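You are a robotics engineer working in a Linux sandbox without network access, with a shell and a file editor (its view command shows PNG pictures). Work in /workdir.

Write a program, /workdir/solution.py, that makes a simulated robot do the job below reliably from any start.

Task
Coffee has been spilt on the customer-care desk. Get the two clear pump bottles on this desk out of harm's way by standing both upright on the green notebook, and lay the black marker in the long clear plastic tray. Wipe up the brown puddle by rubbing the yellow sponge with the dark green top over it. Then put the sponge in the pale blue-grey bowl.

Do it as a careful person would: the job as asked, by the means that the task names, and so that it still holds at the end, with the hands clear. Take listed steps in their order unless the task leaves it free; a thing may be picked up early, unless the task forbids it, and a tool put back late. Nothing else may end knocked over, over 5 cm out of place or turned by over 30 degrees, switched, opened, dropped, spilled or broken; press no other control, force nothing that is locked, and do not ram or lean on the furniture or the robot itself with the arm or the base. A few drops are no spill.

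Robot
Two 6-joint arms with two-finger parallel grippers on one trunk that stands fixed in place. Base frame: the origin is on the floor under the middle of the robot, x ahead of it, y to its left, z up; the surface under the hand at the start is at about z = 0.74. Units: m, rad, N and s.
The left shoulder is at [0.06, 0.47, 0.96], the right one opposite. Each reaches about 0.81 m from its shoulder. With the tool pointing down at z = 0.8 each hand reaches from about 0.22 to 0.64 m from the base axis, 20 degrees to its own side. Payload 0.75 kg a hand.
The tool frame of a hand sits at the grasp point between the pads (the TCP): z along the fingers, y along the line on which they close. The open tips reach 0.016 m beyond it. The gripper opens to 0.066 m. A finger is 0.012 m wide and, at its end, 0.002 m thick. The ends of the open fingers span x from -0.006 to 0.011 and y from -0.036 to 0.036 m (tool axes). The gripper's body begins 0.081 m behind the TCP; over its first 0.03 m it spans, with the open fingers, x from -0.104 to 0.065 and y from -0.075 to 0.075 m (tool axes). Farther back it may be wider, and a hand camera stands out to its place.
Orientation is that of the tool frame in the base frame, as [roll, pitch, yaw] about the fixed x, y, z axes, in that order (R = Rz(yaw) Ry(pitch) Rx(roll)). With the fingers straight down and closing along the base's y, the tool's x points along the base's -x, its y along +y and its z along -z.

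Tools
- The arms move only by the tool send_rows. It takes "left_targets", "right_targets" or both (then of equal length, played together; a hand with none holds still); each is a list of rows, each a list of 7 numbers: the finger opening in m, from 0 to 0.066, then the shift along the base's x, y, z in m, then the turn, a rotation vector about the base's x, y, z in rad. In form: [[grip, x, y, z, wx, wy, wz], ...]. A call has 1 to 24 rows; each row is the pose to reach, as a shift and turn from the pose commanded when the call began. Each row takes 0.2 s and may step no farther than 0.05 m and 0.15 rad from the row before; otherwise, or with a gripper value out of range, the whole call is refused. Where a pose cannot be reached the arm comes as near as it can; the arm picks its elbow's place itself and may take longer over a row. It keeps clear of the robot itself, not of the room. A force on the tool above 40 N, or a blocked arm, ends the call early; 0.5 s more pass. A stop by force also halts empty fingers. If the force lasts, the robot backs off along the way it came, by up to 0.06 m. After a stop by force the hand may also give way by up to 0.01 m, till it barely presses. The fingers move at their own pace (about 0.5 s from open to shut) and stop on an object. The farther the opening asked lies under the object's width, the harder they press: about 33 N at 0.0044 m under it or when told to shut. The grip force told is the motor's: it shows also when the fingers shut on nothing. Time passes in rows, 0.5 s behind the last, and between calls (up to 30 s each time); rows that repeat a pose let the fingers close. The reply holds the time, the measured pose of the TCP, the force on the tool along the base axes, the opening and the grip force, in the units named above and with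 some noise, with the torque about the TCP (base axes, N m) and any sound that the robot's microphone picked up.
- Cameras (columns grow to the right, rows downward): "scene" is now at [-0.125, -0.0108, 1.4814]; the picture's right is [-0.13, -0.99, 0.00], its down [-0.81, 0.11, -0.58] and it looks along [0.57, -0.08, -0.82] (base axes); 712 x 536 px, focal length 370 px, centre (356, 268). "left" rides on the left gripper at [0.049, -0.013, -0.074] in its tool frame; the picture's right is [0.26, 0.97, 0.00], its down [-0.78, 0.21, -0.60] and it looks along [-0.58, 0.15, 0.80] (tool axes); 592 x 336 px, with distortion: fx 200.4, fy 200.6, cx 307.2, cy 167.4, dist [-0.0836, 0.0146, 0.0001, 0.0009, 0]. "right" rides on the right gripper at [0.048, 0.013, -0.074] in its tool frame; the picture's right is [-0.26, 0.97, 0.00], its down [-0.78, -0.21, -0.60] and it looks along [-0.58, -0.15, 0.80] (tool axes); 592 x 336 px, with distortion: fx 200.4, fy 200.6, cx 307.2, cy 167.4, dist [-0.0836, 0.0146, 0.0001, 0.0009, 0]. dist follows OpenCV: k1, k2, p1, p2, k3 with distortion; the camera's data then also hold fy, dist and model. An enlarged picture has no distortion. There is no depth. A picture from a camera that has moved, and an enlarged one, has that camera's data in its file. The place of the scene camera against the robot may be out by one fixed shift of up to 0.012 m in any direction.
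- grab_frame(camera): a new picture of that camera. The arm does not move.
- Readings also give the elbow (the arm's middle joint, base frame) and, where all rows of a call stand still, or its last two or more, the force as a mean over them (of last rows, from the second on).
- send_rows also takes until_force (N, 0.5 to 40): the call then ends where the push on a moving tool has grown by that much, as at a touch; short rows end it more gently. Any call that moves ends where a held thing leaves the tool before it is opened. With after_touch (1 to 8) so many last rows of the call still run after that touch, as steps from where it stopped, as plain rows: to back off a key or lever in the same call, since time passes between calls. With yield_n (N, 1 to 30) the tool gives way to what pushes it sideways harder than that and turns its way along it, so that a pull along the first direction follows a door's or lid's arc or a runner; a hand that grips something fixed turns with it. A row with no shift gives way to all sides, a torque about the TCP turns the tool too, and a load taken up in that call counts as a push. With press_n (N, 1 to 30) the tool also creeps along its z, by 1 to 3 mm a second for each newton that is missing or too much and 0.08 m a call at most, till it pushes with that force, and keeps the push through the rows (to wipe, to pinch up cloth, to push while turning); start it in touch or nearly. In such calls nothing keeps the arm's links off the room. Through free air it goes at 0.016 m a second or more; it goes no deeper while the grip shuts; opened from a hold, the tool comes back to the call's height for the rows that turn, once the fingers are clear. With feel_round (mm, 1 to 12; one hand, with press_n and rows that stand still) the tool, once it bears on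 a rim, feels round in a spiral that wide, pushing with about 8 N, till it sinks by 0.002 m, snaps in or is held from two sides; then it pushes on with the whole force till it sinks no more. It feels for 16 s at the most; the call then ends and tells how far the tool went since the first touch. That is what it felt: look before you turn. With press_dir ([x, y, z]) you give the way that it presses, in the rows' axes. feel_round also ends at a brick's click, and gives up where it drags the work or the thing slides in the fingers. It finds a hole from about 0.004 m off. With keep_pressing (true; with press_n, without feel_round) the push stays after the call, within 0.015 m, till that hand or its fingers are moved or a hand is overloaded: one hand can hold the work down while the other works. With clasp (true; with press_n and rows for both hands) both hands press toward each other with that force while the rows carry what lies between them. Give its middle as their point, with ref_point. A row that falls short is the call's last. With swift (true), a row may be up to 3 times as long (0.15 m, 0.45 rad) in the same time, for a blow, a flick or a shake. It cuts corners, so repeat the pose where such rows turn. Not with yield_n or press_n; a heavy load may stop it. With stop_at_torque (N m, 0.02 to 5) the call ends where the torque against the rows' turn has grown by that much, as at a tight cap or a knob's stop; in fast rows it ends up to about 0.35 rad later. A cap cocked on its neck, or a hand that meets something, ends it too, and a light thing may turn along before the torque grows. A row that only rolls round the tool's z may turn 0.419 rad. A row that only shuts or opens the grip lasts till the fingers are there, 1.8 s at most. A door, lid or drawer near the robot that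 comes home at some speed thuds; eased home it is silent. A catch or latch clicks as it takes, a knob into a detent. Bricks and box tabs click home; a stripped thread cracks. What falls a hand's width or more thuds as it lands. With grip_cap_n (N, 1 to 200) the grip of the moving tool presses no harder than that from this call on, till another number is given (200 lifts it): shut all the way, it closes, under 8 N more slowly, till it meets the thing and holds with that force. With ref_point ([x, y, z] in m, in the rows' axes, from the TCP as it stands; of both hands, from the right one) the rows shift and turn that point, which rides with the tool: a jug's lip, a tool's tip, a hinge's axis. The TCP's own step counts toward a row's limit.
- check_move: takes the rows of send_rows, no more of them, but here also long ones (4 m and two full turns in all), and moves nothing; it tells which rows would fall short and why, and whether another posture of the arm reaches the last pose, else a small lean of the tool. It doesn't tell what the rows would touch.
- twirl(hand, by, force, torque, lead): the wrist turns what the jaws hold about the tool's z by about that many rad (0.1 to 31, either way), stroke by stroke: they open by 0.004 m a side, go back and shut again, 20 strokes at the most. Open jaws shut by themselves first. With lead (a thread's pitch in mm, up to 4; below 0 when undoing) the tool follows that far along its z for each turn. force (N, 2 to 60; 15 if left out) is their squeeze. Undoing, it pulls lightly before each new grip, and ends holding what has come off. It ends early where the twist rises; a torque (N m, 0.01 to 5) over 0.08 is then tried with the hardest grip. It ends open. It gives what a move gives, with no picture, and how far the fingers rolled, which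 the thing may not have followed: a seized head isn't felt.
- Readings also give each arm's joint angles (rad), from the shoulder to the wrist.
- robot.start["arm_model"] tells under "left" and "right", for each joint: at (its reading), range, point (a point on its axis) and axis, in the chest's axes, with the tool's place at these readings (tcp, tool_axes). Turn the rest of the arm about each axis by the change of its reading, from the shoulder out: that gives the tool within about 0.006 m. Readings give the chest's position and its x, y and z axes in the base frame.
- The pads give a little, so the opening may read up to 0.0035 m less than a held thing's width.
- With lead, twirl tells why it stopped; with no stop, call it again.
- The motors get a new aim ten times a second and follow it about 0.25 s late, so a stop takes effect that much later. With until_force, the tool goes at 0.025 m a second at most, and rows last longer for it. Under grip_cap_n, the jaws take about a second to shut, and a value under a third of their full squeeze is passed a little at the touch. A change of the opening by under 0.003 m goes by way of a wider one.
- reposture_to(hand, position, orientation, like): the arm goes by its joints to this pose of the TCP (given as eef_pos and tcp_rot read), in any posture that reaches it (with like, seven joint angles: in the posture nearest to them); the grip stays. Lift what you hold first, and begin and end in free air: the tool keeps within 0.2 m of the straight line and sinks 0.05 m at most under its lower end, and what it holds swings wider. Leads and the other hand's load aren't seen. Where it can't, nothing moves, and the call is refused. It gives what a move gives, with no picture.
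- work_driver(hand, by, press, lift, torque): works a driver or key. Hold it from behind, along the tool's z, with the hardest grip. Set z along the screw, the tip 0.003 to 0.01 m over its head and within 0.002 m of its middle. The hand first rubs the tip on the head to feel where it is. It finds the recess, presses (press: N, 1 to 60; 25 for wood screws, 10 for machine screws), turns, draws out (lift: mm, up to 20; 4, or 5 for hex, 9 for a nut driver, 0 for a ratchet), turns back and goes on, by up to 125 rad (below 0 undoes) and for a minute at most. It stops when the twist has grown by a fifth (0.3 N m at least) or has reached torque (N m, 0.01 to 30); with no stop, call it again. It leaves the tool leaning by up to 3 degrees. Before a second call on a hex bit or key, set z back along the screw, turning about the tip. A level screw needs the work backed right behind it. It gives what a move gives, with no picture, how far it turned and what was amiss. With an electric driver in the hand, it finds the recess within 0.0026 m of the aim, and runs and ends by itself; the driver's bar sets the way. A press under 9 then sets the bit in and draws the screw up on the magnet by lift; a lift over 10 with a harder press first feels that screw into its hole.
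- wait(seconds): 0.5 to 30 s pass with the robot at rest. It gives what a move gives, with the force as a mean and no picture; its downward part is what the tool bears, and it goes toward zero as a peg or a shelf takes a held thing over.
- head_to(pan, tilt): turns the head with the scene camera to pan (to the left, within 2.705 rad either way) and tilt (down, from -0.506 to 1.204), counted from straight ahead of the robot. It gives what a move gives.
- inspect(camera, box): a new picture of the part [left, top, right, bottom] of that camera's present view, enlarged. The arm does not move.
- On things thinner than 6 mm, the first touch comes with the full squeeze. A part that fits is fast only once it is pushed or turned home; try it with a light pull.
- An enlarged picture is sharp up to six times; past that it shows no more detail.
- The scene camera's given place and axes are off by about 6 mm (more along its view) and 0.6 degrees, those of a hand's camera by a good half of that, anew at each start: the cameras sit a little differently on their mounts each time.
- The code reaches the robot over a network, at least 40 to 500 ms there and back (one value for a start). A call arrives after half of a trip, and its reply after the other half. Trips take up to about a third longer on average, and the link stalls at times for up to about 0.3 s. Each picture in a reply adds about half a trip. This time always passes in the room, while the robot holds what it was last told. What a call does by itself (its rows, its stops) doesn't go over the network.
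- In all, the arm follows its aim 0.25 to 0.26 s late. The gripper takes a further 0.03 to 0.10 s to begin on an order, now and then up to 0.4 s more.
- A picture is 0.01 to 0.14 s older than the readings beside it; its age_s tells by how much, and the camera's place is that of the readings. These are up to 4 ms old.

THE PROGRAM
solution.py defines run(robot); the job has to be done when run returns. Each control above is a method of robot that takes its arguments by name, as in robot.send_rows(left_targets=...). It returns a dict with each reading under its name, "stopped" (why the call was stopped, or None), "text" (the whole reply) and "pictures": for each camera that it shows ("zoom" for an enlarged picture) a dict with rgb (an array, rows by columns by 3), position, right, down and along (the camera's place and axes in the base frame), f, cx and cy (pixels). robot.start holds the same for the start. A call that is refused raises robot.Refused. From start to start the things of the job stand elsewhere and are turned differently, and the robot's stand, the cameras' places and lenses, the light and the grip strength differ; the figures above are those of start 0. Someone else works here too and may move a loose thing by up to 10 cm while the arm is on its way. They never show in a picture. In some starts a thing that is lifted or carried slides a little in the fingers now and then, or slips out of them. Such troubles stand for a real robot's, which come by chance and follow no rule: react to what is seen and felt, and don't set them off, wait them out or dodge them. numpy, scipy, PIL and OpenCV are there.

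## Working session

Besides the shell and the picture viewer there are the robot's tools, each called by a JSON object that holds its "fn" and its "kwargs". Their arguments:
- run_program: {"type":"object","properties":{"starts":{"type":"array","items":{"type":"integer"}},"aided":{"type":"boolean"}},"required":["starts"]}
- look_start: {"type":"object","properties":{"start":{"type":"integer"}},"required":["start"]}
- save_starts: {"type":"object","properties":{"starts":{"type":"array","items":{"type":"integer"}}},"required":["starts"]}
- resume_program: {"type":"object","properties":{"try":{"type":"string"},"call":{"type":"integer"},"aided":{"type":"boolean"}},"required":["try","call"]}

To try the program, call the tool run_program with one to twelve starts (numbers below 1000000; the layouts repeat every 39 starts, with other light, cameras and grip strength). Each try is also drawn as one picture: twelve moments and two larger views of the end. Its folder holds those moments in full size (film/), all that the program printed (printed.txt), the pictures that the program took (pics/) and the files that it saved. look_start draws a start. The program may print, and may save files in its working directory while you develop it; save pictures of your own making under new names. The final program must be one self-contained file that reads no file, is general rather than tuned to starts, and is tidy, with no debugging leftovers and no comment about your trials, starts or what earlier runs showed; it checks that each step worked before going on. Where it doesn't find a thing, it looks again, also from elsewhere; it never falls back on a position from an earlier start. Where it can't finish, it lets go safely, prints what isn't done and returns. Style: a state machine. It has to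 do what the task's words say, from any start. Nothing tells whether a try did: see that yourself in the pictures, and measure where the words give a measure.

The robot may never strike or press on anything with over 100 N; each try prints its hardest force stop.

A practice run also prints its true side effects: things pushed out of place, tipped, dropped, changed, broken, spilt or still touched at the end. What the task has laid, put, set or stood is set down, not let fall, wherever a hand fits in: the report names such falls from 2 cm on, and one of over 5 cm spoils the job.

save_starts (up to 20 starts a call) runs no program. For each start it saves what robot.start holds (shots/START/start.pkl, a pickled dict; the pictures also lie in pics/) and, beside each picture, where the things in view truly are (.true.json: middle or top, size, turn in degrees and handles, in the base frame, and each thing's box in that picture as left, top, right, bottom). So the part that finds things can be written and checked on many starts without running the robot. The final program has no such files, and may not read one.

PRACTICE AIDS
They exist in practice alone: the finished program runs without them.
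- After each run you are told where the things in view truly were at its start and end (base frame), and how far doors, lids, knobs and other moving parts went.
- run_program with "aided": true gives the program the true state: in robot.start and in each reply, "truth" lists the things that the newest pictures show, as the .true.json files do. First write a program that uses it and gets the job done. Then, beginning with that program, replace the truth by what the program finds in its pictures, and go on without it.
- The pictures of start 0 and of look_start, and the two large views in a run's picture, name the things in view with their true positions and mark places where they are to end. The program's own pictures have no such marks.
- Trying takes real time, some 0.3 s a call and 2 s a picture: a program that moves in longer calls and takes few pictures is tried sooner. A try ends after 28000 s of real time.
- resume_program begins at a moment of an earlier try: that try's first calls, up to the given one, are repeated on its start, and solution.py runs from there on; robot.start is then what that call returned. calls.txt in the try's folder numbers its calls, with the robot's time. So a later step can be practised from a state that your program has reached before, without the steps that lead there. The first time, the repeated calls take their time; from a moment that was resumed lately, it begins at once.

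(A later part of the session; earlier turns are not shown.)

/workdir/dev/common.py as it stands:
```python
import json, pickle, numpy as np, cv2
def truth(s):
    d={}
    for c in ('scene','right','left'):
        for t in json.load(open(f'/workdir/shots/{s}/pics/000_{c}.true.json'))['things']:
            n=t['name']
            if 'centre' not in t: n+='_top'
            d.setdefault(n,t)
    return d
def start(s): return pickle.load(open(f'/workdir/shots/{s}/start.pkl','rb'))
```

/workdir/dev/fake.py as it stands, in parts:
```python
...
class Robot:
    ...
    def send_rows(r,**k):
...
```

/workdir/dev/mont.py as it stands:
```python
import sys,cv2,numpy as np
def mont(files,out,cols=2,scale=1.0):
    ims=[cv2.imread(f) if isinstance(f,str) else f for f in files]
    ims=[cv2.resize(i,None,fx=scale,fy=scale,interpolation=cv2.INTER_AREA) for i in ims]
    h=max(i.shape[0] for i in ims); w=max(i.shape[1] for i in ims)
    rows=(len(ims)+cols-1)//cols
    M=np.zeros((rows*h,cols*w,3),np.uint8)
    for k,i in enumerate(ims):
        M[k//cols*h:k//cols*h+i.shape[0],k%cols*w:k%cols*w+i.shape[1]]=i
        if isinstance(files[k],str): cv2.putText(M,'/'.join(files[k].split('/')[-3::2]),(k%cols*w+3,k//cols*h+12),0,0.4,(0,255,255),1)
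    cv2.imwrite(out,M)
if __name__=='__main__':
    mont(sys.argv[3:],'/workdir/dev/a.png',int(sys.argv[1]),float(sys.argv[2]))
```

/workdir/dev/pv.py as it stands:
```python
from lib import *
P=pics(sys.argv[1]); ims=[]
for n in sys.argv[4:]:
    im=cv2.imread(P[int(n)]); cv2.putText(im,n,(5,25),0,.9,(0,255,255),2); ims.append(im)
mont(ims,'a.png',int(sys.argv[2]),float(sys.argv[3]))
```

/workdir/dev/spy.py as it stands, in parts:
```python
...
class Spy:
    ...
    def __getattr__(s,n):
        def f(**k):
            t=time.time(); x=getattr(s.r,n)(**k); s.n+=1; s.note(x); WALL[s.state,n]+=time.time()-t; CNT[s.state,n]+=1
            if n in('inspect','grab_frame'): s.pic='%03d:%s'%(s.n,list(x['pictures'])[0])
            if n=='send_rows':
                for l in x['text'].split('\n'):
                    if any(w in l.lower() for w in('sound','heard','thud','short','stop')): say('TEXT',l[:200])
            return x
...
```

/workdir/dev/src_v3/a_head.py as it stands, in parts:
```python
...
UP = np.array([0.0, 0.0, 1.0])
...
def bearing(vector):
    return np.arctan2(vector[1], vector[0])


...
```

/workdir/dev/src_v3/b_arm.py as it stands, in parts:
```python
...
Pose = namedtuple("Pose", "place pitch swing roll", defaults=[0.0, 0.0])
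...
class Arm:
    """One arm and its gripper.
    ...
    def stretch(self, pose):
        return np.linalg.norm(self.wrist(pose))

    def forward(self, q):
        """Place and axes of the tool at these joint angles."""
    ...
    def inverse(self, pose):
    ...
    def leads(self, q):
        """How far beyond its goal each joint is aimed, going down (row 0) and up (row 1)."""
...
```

View /workdir/dev/a.png

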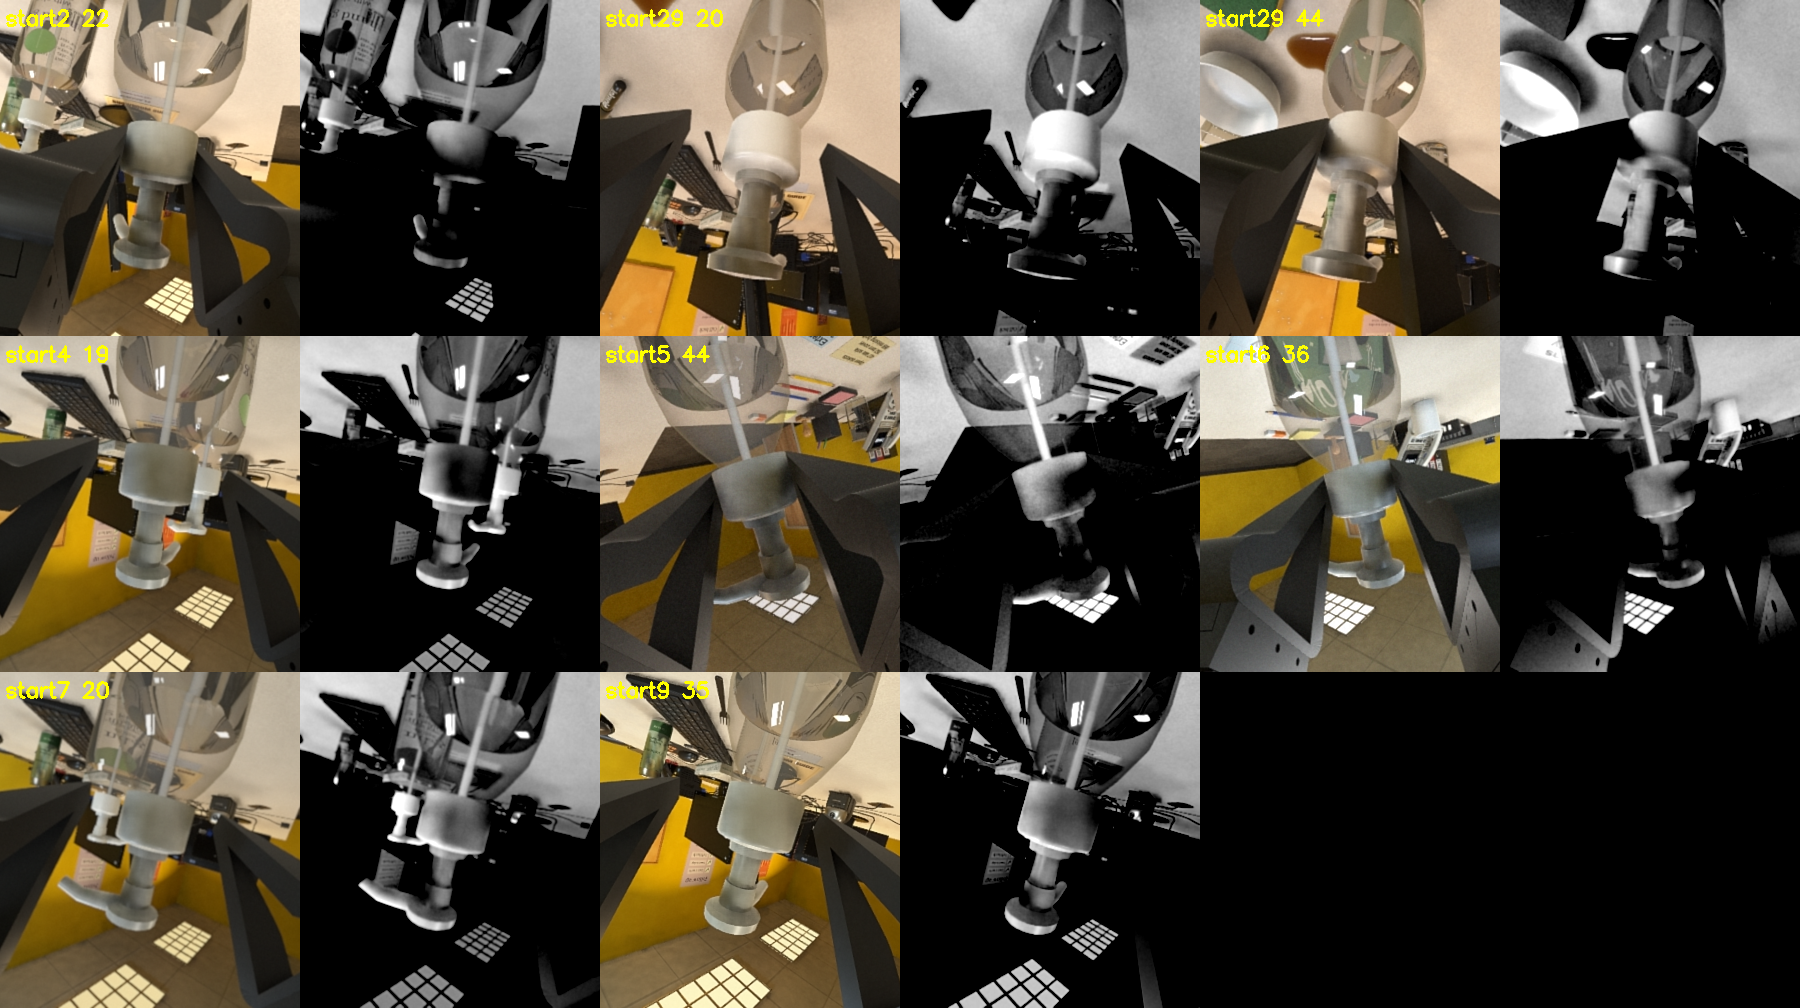

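```bash
cd /workdir/dev && grep -h MOVED ../runs/023_*/out.txt | cut -c1-140; awk '$1>=19 && $1<=34' ../runs/023_start8/out.txt | cut -c1-170; grep -n -B6 -A6 "MOVED plastic" ../runs/023_start5/out.txt | cut -c1-170
```

```text
158 MOVED sponge [0.31, 0.016, 0.756] [0.322, 0.024, 0.756] None
162 MOVED sponge [0.322, 0.025, 0.756] [0.32, 0.025, 0.775] None
126 MOVED plastic bowl [0.291, -0.215, 0.768] [0.267, -0.256, 0.768] 0
163 MOVED sponge [0.274, -0.049, 0.756] [0.272, -0.038, 0.756] None
170 MOVED sponge [0.271, -0.039, 0.756] [0.27, -0.039, 0.776] None
139 MOVED sponge [0.307, -0.14, 0.756] [0.318, -0.136, 0.756] None
142 MOVED sponge [0.317, -0.137, 0.756] [0.317, -0.136, 0.78] None
162 MOVED sponge [0.294, -0.116, 0.756] [0.288, -0.125, 0.756] None
165 MOVED sponge [0.287, -0.127, 0.756] [0.289, -0.125, 0.782] None
19   go l [ 0.5626 -0.0719  0.9201] p20 s0 n1 err [-0.7  0.3 -1.3] F [-5.1, 2.9, -0.6] gap 0.0659 0.0
20  see 020:left bottle 0.91 [ 0.5627 -0.0737  0.9165] h-34 tilt3.0 [8. 6. 3.]
21  moved bottle False 0.19 0.62 [ 0.5581 -0.0722  0.91  ] h-9 tilt0.0 [ 3.  8. -3.]
21  shift [ 0.0121 -0.0023  0.    ]
22  jaws 0.0 gap 0.0307 22.9
22 STATE carry_bottle t=51 cpu 22
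23   go l [ 0.5619 -0.0718  0.9478] p20 s0 n2 err [ -0.5   0.9 -27.4] F [25.3, -26.2, -11.6] gap 0.0307 23.2
24  see 024:left bottle 0.79 [ 0.564  -0.0721  0.9166] h-41 tilt3.2 [7. 6. 3.]
24  sag 0.0015 0.0307
25  moved bottle False 0.19 0.61 [ 0.5702 -0.0745  0.91  ] h-9 tilt0.0 [13.  3. -4.]
26  moved notebook False 0.84 [0.3998 0.1327 0.752 ] h76 tilt0.0 [14.  9.  6.]
27 TEXT stops so far: 1, the hardest at 40 N
27 TEXT stopped in row 6 (left hand): the force on the tool passed its limit at 40 N (the readings are from after the stop); the commanded pose is now the measured one
27 SETBACK Setback('stopped in row 6 (left hand): the force on the tool passed its limit at 40 N (the readings are from after the stop); the commanded pose is now the mea
27 STATE recover t=57 cpu 24
28 TEXT stops so far: 1, the hardest at 40 N
28   go l [ 0.5592 -0.0667  0.9157] p23 s0 n1 err [ 1.5 -2.4  4.3] F [-16.1, 13.5, 1.2] gap 0.0307 22.7
29 TEXT stops so far: 1, the hardest at 40 N
29   go l [ 0.5607 -0.0691  0.92  ] p22 s0 n1 err [ 0.5 -0.5  0.1] F [-15.6, 14.4, 0.9] gap 0.0307 23.2
29  lower True [ 0.5612 -0.0696  0.9201]
30 TEXT stops so far: 1, the hardest at 40 N
30   go l [ 0.5612 -0.0696  0.9201] p23 s0 n1 err [ 0.3 -0.5  0. ] F [-19.4, 16.4, 1.6] gap 0.0307 23.0
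31 TEXT stops so far: 1, the hardest at 40 N
31  jaws 0.06570000000000001 gap 0.0656 0.0
32 TEXT stops so far: 1, the hardest at 40 N
32   go l [ 0.5182 -0.023   0.947 ] p23 s0 n1 err [ 1.3 -0.3 -6.9] F [-10.6, 9.9, -0.4] gap 0.0656 0.1
32 STATE survey t=67 cpu 24
33 TEXT stops so far: 1, the hardest at 40 N
33   go l [0.33 0.52 1.08] p90 s0 n3 err [ 1.5  0.2 -2.5] F [4.9, 2.0, 3.1] gap 0.0656 0.0
183-122  find sponge True 0.96 [ 0.2618 -0.0334  0.772 ] h173 tilt0.0 [-12.  16.  16.]
184-122  find bowl True 0.84 [ 0.2783 -0.1985  0.796 ] h-23 tilt0.0 [-13.  16.  28.]
185-122 STATE decide t=205 cpu 45
186-122 STATE fetch_marker t=205 cpu 45
187-124   go r [ 0.417  -0.2942  0.85  ] p90 s64 n3 err [0.3 0.8 0.8] F [-0.4, -0.3, -1.5] gap 0.04 0.0
188-125  see 125:right marker 0.92 [ 0.4328 -0.2982  0.7454] h-87 tilt0.6 [  3. -15.  -4.]
189:126 MOVED plastic bowl [0.291, -0.215, 0.768] [0.267, -0.256, 0.768] 0
190-126   go r [ 0.4328 -0.2982  0.815 ] p90 s68 n1 err [0.3 0.7 1.4] F [-1.8, -0.5, -1.5] gap 0.04 0.1
191-127  see 127:right marker 0.90 [ 0.4308 -0.2964  0.746 ] h-87 tilt1.7 [  1. -13.  -3.]
192-128   go r [ 0.4308 -0.2964  0.79  ] p90 s68 n1 err [1.6 1.2 1.3] F [0.3, 1.4, -2.6] gap 0.04 0.1
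193-129  see 129:right marker 0.86 [ 0.4299 -0.2938  0.7461] h-87 tilt1.9 [ -0. -11.  -3.]
194-130  moved marker False 0.40 [ 0.4171 -0.2742  0.749 ] h-90 tilt0.0 [-13.   9.   0.]
195-130  shift [-0.0091 -0.0111 -0.    ]
```

```bash
cd /workdir/dev && for s in 2 5 6 8; do echo == $s; sed -n '/STATE fetch_sponge/,$p' ../runs/023_start$s/out.txt | grep -E "STATE|stains|jaws|TEXT|see|lower" | cut -c1-130 | tail -n +5 | head -22; done
```

```text
== 2
160 TEXT stopped in row 2 (right hand): the held thing left the tool; the commanded pose is now the measured one
161  jaws 0.046 gap 0.0467 5.3
162 STATE wipe t=333 cpu 56
167  lower True [ 0.4905 -0.0118  0.7688]
171 STATE stow_sponge t=361 cpu 57
175  stains 175:zoom 0
181  lower True [ 0.341  -0.1546  0.7714]
181 STATE shed_sponge t=380 cpu 57
182  jaws 0.066 gap 0.0658 0.0
185  see 185:right sponge 0.69 [ 0.338  -0.1549  0.777 ] h46 tilt1.4 [-1.  7. 17.]
186 STATE survey t=394 cpu 57
189 STATE decide t=399 cpu 62
190  stains 190:zoom 0
190 STATE finish t=399 cpu 62
== 5
165 TEXT stopped in row 2 (right hand): the held thing left the tool; the commanded pose is now the measured one
166 TEXT stopped in row 2 (right hand): the held thing left the tool; the commanded pose is now the measured one
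167 TEXT stopped in row 2 (right hand): the held thing left the tool; the commanded pose is now the measured one
168 TEXT stopped in row 2 (right hand): the held thing left the tool; the commanded pose is now the measured one
169  jaws 0.046 gap 0.0464 4.8
170 STATE wipe t=294 cpu 51
175  lower True [ 0.4462 -0.0836  0.7666]
179 STATE stow_sponge t=322 cpu 51
183  stains 183:zoom 0
190  lower True [ 0.2742 -0.251   0.7651]
190 STATE shed_sponge t=341 cpu 52
191  jaws 0.066 gap 0.0655 0.7
194  see 194:right sponge 0.82 [ 0.2675 -0.2604  0.774 ] h46 tilt4.1 [ 2. -0. 14.]
195 STATE survey t=354 cpu 52
198 STATE decide t=358 cpu 57
199  stains 199:zoom 0
199 STATE finish t=358 cpu 57
== 6
141  jaws 0.046 gap 0.0472 4.7
142 STATE wipe t=257 cpu 48
149  lower True [ 0.4193 -0.2089  0.7646]
153 STATE stow_sponge t=291 cpu 48
158  stains 158:zoom 0
165  lower True [ 0.3468 -0.3105  0.7656]
165 STATE shed_sponge t=314 cpu 49
166  jaws 0.066 gap 0.0655 0.0
169  see 169:right sponge 0.96 [ 0.3396 -0.3129  0.7737] h30 tilt0.8 [ 1.  0. 13.]
170 STATE survey t=327 cpu 49
173 STATE decide t=331 cpu 54
174  stains 174:zoom 0
174 STATE finish t=331 cpu 54
== 8
158  see 158:right sponge 0.96 [ 0.2937 -0.1149  0.7718] h144 tilt0.5 [-0.  1. 16.]
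159 TEXT stops so far: 1, the hardest at 40 N
160  see 160:right sponge 0.96 [ 0.2939 -0.1151  0.7714] h145 tilt0.6 [-0.  1. 15.]
161 TEXT stops so far: 1, the hardest at 40 N
162 TEXT stops so far: 1, the hardest at 40 N
163 TEXT stops so far: 1, the hardest at 40 N
164 TEXT stops so far: 1, the hardest at 40 N
164  jaws 0.046 gap 0.047 5.0
165 TEXT stops so far: 1, the hardest at 40 N
165 STATE wipe t=296 cpu 53
166 TEXT stops so far: 1, the hardest at 40 N
167 TEXT stops so far: 1, the hardest at 40 N
168 TEXT stops so far: 1, the hardest at 40 N
169 TEXT stops so far: 1, the hardest at 40 N
170 TEXT stops so far: 1, the hardest at 40 N
171 TEXT stops so far: 1, the hardest at 40 N
172 TEXT stops so far: 1, the hardest at 40 N
172  lower True [ 0.4189 -0.1596  0.7643]
173 TEXT stops so far: 1, the hardest at 40 N
174 TEXT stops so far: 1, the hardest at 40 N
175 TEXT stops so far: 1, the hardest at 40 N
176 TEXT stops so far: 1, the hardest at 40 N
```

```bash
cd /workdir/dev && sed -i "s/if any(w in l.lower() for w in('sound','heard','thud','short','stop')):/if 'so far' not in l and any(w in l.lower() for w in('sound','heard','thud','short','stop')):/" spy.py; sed -n 22,28p ../runs/023_start8/calls.txt | cut -c1-200; for s in 2 5 6 8 29; do grep -A1 "STATE carry" ../runs/023_start$s/out.txt | grep " go " | cut -c1-150; done; grep -v "so far" ../runs/023_start8/out.txt | grep -A1 "STATE carry" | grep " go"; python pv.py 023_start8 2 1 20 24 25 88
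```

```text
22 51.3 s send_rows
23 53.6 s send_rows
24 53.6 s grab_frame
25 53.9 s inspect
26 54.5 s inspect
27 57.4 s send_rows
28 59.2 s send_rows
21   go l [0.5573 0.0847 0.942 ] p42 s0 n2 err [-0.1 -0.2 -5.9] F [10.7, -9.0, -2.7] gap 0.0297 25.0
86   go r [ 0.5642 -0.0762  0.9446] p20 s0 n2 err [-0.4  0.  -6.3] F [3.2, 4.9, -6.3] gap 0.0312 25.1
39   go r [ 0.4708 -0.0382  0.9428] p30 s0 n2 err [-0.1 -1.2 -3.5] F [-2.4, -3.6, -5.6] gap 0.0313 32.0
86   go r [ 0.6103 -0.0906  0.9354] p30 s0 n2 err [-1.4  2.1 -5.4] F [5.9, 4.6, -5.4] gap 0.0315 32.3
23   go r [ 0.512  -0.096   0.9464] p30 s0 n2 err [-0.9  0.8 -1.4] F [0.9, 0.7, -5.8] gap 0.031 32.9
60   go r [ 0.6805 -0.209   0.9381] p30 s0 n2 err [-0.2 -0.3 -5.2] F [4.4, 1.8, -5.4] gap 0.031 33.0
23   go l [ 0.5619 -0.0718  0.9478] p20 s0 n2 err [ -0.5   0.9 -27.4] F [25.3, -26.2, -11.6] gap 0.0307 23.2
37   go l [0.3663 0.3984 0.9415] p66 s0 n2 err [ 0.   0.3 -0.7] F [1.2, 1.6, -7.0] gap 0.0314 20.7
72   go l [0.5769 0.4105 0.9356] p66 s-0 n2 err [-1.2 -0.2 -3.9] F [-3.3, -0.6, -6.9] gap 0.0316 21.6
23   go l [ 0.5619 -0.0718  0.9478] p20 s0 n2 err [ -0.5   0.9 -27.4] F [25.3, -26.2, -11.6] gap 0.0307 23.2
46   go l [ 0.5575 -0.0646  0.9478] p20 s0 n2 err [ 0.   0.5 -6.1] F [-2.9, 4.3, -5.6] gap 0.0307 23.0
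87   go r [ 0.6081 -0.2158  0.9375] p30 s0 n2 err [ 0.1 -0.4 -6. ] F [-7.3, -5.5, -5.2] gap 0.0314 22.9
```

View /workdir/dev/a.png

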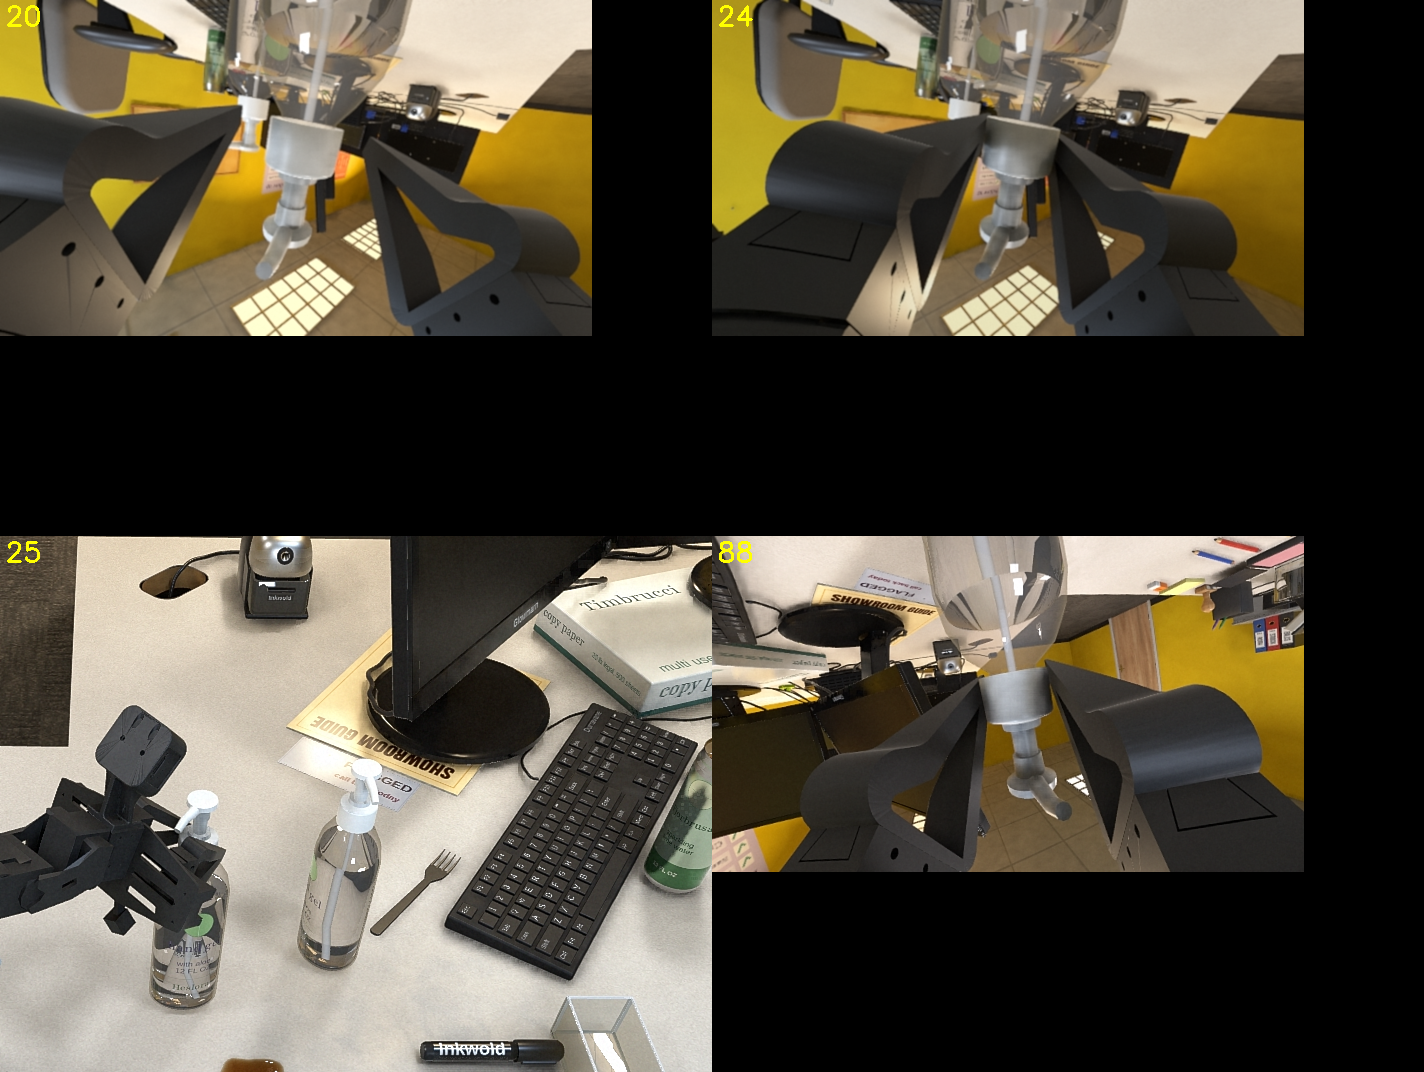

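```bash
cd /workdir/dev && cat > ../solution.py <<'E'
import numpy as np
def run(robot):
    def p(t,r): print(t,np.round(r['left_eef_pos'],4).tolist(),np.round(r['left_joint angles'],3)[[1,3,5]].tolist(),r['left_ft_force'],r['left_wrist_torque'],(r.get('stopped') or '')[:20])
    p('s',robot.start)
    for k in range(9):
        r=robot.send_rows(left_targets=[[0,0,0,.007,0,0,0]]*3); p(k,r)
E
```

```text
(no output)
```

{"fn": "resume_program", "kwargs": {"try": "023_start8", "call": 22}}

```text
start 8: the program ran to its end; ended at 62 s after 9 calls; force stops 0; side effects: sanitizer is still touched; sponge was laid on the spill, not wiped over it; picture: runs/024_start8/film.png
truly, at the start (base frame, m): front sanitizer bottle middle [0.555, -0.08, 0.835], turned -80.0 degrees; notebook middle [0.386, 0.124, 0.746], turned 166.0 degrees; back sanitizer bottle middle [0.611, -0.215, 0.831], turned 179.0 degrees; marker middle [0.48, -0.333, 0.749], turned -180.0 degrees; acrylic pen tray top [0.402, -0.43, 0.743], turned 180.0 degrees; sponge middle [0.294, -0.116, 0.756]; plastic bowl middle [0.34, -0.26, 0.768], turned 180.0 degrees; back sanitizer bottle pump middle [0.607, -0.216, 0.942], slid to -0.0 (shut 0.0, open 0.013); front sanitizer bottle pump middle [0.552, -0.078, 0.95], slid to -0.0 (shut 0.0, open 0.013); marker cap middle [0.479, -0.381, 0.75], turned -180.0 degrees; acrylic pen tray middle [0.402, -0.43, 0.764], turned 180.0 degrees; control key middle [0.591, -0.434, 0.754], slid to 0.0 (shut 0.0, open 0.003); caps key middle [0.616, -0.406, 0.756], slid to 0.0 (shut 0.0, open 0.003); tab key middle [0.625, -0.389, 0.757], slid to 0.0 (shut 0.0, open 0.003); shift key middle [0.609, -0.424, 0.755], slid to 0.0 (shut 0.0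, open 0.003); tick key middle [0.632, -0.37, 0.758], slid to 0.0 (shut 0.0, open 0.003)
truly, at the end (base frame, m): front sanitizer bottle middle [0.557, -0.078, 0.864], turned -80.0 degrees; notebook middle [0.386, 0.124, 0.746], turned 166.0 degrees; back sanitizer bottle middle [0.611, -0.215, 0.831], turned 179.0 degrees; marker middle [0.48, -0.333, 0.749], turned -180.0 degrees; acrylic pen tray top [0.402, -0.43, 0.743], turned 180.0 degrees; sponge middle [0.294, -0.116, 0.756]; plastic bowl middle [0.34, -0.26, 0.768], turned 180.0 degrees; front sanitizer bottle pump middle [0.555, -0.076, 0.98], slid to -0.0 (shut 0.0, open 0.013); back sanitizer bottle pump middle [0.607, -0.216, 0.942], slid to -0.0 (shut 0.0, open 0.013); extension card middle [0.56, 0.16, 0.74], turned -94.0 degrees; plastic fork middle [0.686, -0.312, 0.744], turned 138.0 degrees; acrylic pen tray middle [0.402, -0.43, 0.764], turned 180.0 degrees; tab key middle [0.625, -0.389, 0.757], slid to 0.0 (shut 0.0, open 0.003); marker cap middle [0.479, -0.381, 0.75], turned -180.0 degrees; caps key middle [0.616, -0.406, 0.756], slid to 0.0 (shut 0.0, open 0.003); shift key middle [0.609, -0.424, 0.755], slid to 0.0 (shut 0.0, open 0.003)
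truly, parts that move: back sanitizer bottle pump slides from 0 (shut) to 13 (open) mm: -0 at the start, -0 to -0 on the way, -0 at the end; front sanitizer bottle pump slides from 0 (shut) to 13 (open) mm: -0 at the start, -0 to -0 on the way, -0 at the end; control key slides from 0 (shut) to 3 (open) mm: 0 at the start, 0 to 0 on the way, 0 at the end; caps key slides from 0 (shut) to 3 (open) mm: 0 at the start, 0 to 0 on the way, 0 at the end; tab key slides from 0 (shut) to 3 (open) mm: 0 at the start, 0 to 0 on the way, 0 at the end; shift key slides from 0 (shut) to 3 (open) mm: 0 at the start, 0 to 0 on the way, 0 at the end; tick key slides from 0 (shut) to 3 (open) mm: 0 at the start, 0 to 0 on the way, 0 at the end; function key slides from 0 (shut) to 3 (open) mm: 0 at the start, 0 to 0 on the way, 0 at the end
s [0.5616, -0.0718, 0.9196] [0.902, 1.047, -0.028] [-9.6, 9.3, 0.0] [-0.29, -0.23, 0.05] 
0 [0.5616, -0.0719, 0.9196] [0.902, 1.044, -0.016] [-5.3, 5.2, -2.7] [-0.38, -0.18, 0.03] 
1 [0.5615, -0.0718, 0.9196] [0.901, 1.038, -0.002] [-2.9, 3.9, -5.0] [-0.36, -0.23, 0.02] 
2 [0.5614, -0.0716, 0.9197] [0.901, 1.033, 0.016] [-0.5, 0.3, -7.4] [-0.31, -0.32, -0.05] 
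3 [0.5609, -0.0711, 0.9197] [0.897, 1.03, 0.035] [0.7, -0.6, -9.9] [-0.22, -0.27, -0.05] 
4 [0.5615, -0.0714, 0.9223] [0.897, 1.019, 0.052] [-1.2, 0.1, -12.4] [-0.26, -0.32, -0.03] 
5 [0.5613, -0.0712, 0.9285] [0.887, 1.016, 0.068] [-0.2, -0.1, -13.4] [-0.21, -0.31, -0.03] 
6 [0.5615, -0.0716, 0.9357] [0.876, 1.009, 0.084] [-0.4, -1.2, -12.9] [-0.21, -0.3, -0.03] 
7 [0.5615, -0.0718, 0.9417] [0.869, 1.002, 0.098] [-0.9, -1.5, -12.5] [-0.25, -0.33, -0.04] 
8 [0.5627, -0.0726, 0.9489] [0.866, 0.984, 0.117] [3.4, -4.1, -12.3] [-0.32, -0.24, 0.01]
```

```bash
cd /workdir/dev && cat > t23.py <<'E'
from lib import *
class R: start=start(8)
a=Arm(R,'left'); q=np.array([bearing([.5016,-.5418]),.902,1.047,0,-.028,0]); print(a.forward(q)[0],a.leads(q)); a.load=3; print(a.leads(q)); a.load=0
p,ax=a.forward(q+a.leads(q).mean(0)); pitch=np.arcsin(-ax[2,2]); print(p,pitch,a.stretch(Pose(p,pitch)))
for dz,m in [(0,[.902,1.047,-.028]),(.028,[.897,1.03,.035]),(.042,[.887,1.016,.068]),(.063,[.866,.984,.117])]: print(a.inverse(Pose(p+UP*dz,pitch))[[1,2,4]]-m)
a.load=3; g=a.inverse(Pose(np.array([.5619,-.0718,.9478]),np.radians(20))); print(g)
p,ax=a.forward(g+a.leads(g)[0]); pitch=np.arcsin(-ax[2,2]); print(p,a.stretch(Pose(p,pitch)),np.linalg.norm(p-a.shoulder))
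print([ (j['range']) for j in R.start['arm_model']['left']['joints']] if 'joints' in R.start['arm_model']['left'] else R.start['arm_model']['left'].keys())
E
python t23.py; awk '$1>=12 && $1<=19 || $1>=41 && $1<=52' ../runs/023_start8/out.txt | grep " go " | cut -c1-130
```

```text
[ 0.562 -0.072  0.92 ] [[-0.002 -0.053 -0.015  0.    -0.005 -0.003]
 [ 0.002 -0.007  0.001  0.     0.001  0.003]]
[[-0.002 -0.061 -0.019  0.    -0.005 -0.003]
 [ 0.002 -0.009  0.001  0.     0.001  0.003]]
[ 0.563 -0.074  0.946] 0.310335144946422 0.5527100292480874
[-0.03  -0.007 -0.003]
[-0.063 -0.015 -0.003]
[-0.069 -0.019 -0.002]
[-0.069 -0.019  0.002]
[-0.824  0.859  1.032  0.     0.028 -0.   ]
[ 0.562 -0.075  1.003] 0.5560333178339363 0.7420045830225526
dict_keys(['at', 'range', 'point', 'axis', 'slides', 'tcp', 'tool_axes'])
12   go l [ 0.4999 -0.0089  1.024 ] p20 s0 n3 err [1.8 1.2 2.8] F [-2.9, 2.8, -0.9] gap 0.0659 0.1
14   go l [ 0.5067 -0.0163  0.934 ] p20 s0 n1 err [-1.9  0.4 -2.2] F [-5.7, 6.0, -3.0] gap 0.0659 0.0
15   go l [ 0.5168 -0.0273  0.914 ] p20 s0 n1 err [-0.   0.4 -0.4] F [-4.1, 5.4, -1.8] gap 0.0659 0.1
17   go l [ 0.5473 -0.0519  0.9201] p20 s0 n1 err [-1.3  0.1 -1.5] F [-9.0, 11.5, -1.1] gap 0.0659 0.0
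19   go l [ 0.5626 -0.0719  0.9201] p20 s0 n1 err [-0.7  0.3 -1.3] F [-5.1, 2.9, -0.6] gap 0.0659 0.0
41   go l [ 0.5424 -0.0451  0.9204] p20 s0 n1 err [-0.1  0.4 -0.2] F [5.6, -3.9, 0.4] gap 0.0656 0.1
43   go l [ 0.5587 -0.0645  0.9204] p20 s0 n1 err [-0.9  0.2 -1.6] F [-2.9, 4.1, -1.5] gap 0.0656 0.0
46   go l [ 0.5575 -0.0646  0.9478] p20 s0 n2 err [ 0.   0.5 -6.1] F [-2.9, 4.3, -5.6] gap 0.0307 23.0
50   go l [ 0.5406 -0.034   0.9481] p20 s0 n2 err [-2.3  0.  -8.2] F [-9.7, 9.3, -6.1] gap 0.0307 22.8
52   go l [ 0.5237 -0.0039  0.9481] p20 s0 n2 err [ 0.   1.2 -2.6] F [-1.5, 2.4, -5.3] gap 0.0307 22.8
```

```bash
cd /workdir/dev && grep -E "notebook|STATE|shift|SETBACK" ../runs/023_start29/out.txt | cut -c1-120 | head -40; python pv.py 023_start29 2 1 $(grep "find notebook" ../runs/023_start29/out.txt | awk '{print $1}' | head -5 | sed -n '1p;3p;4p;5p')
```

```text
0 STATE begin t=0 cpu 0
7 STATE survey t=12 cpu 1
11  find notebook True 0.34 [0.2053 0.3214 0.752 ] h55 tilt0.0 [3. 0. 6.]
11 STATE decide t=13 cpu 19
11 STATE fetch_bottle t=13 cpu 19
20 SETBACK Setback('the hand does not see the bottle where it was')
20 STATE recover t=46 cpu 22
23 STATE survey t=52 cpu 22
26  find notebook True 0.34 [0.2053 0.3214 0.752 ] h55 tilt0.0 [3. 0. 6.]
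26 STATE decide t=55 cpu 26
26 STATE fetch_bottle t=55 cpu 26
35  shift [-0.0016 -0.0034  0.    ]
36 STATE carry_bottle t=76 cpu 30
40  moved notebook False 0.17 [0.2036 0.318  0.752 ] h55 tilt0.0 [ 2. -3.  6.]
49  moved notebook False 0.04 [0.2036 0.318  0.752 ] h55 tilt0.0 [ 2. -3.  6.]
49 STATE stand_bottle t=92 cpu 32
56 STATE survey t=104 cpu 32
59  find notebook True 0.09 [0.2036 0.318  0.752 ] h55 tilt0.0 [ 2. -3.  6.]
59 STATE decide t=108 cpu 36
59 STATE fetch_bottle t=108 cpu 36
70  shift [-0.0021 -0.0052  0.    ]
71 STATE carry_bottle t=129 cpu 38
75  moved notebook False 0.04 [0.2032 0.3162 0.752 ] h55 tilt0.0 [ 1. -5.  6.]
92  moved notebook False 0.01 [0.2032 0.3162 0.752 ] h55 tilt0.0 [ 1. -5.  6.]
92 STATE stand_bottle t=155 cpu 40
99 STATE survey t=168 cpu 40
102  find notebook False
106  find notebook False
110  find notebook False
116  find notebook False
116 SETBACK Setback('not to be seen: notebook')
116 STATE recover t=197 cpu 50
119 STATE survey t=204 cpu 50
123  find notebook False
127  find notebook False
131  find notebook False
137  find notebook False
137 SETBACK Setback('not to be seen: notebook')
137 STATE recover t=233 cpu 61
140 STATE survey t=239 cpu 61
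```

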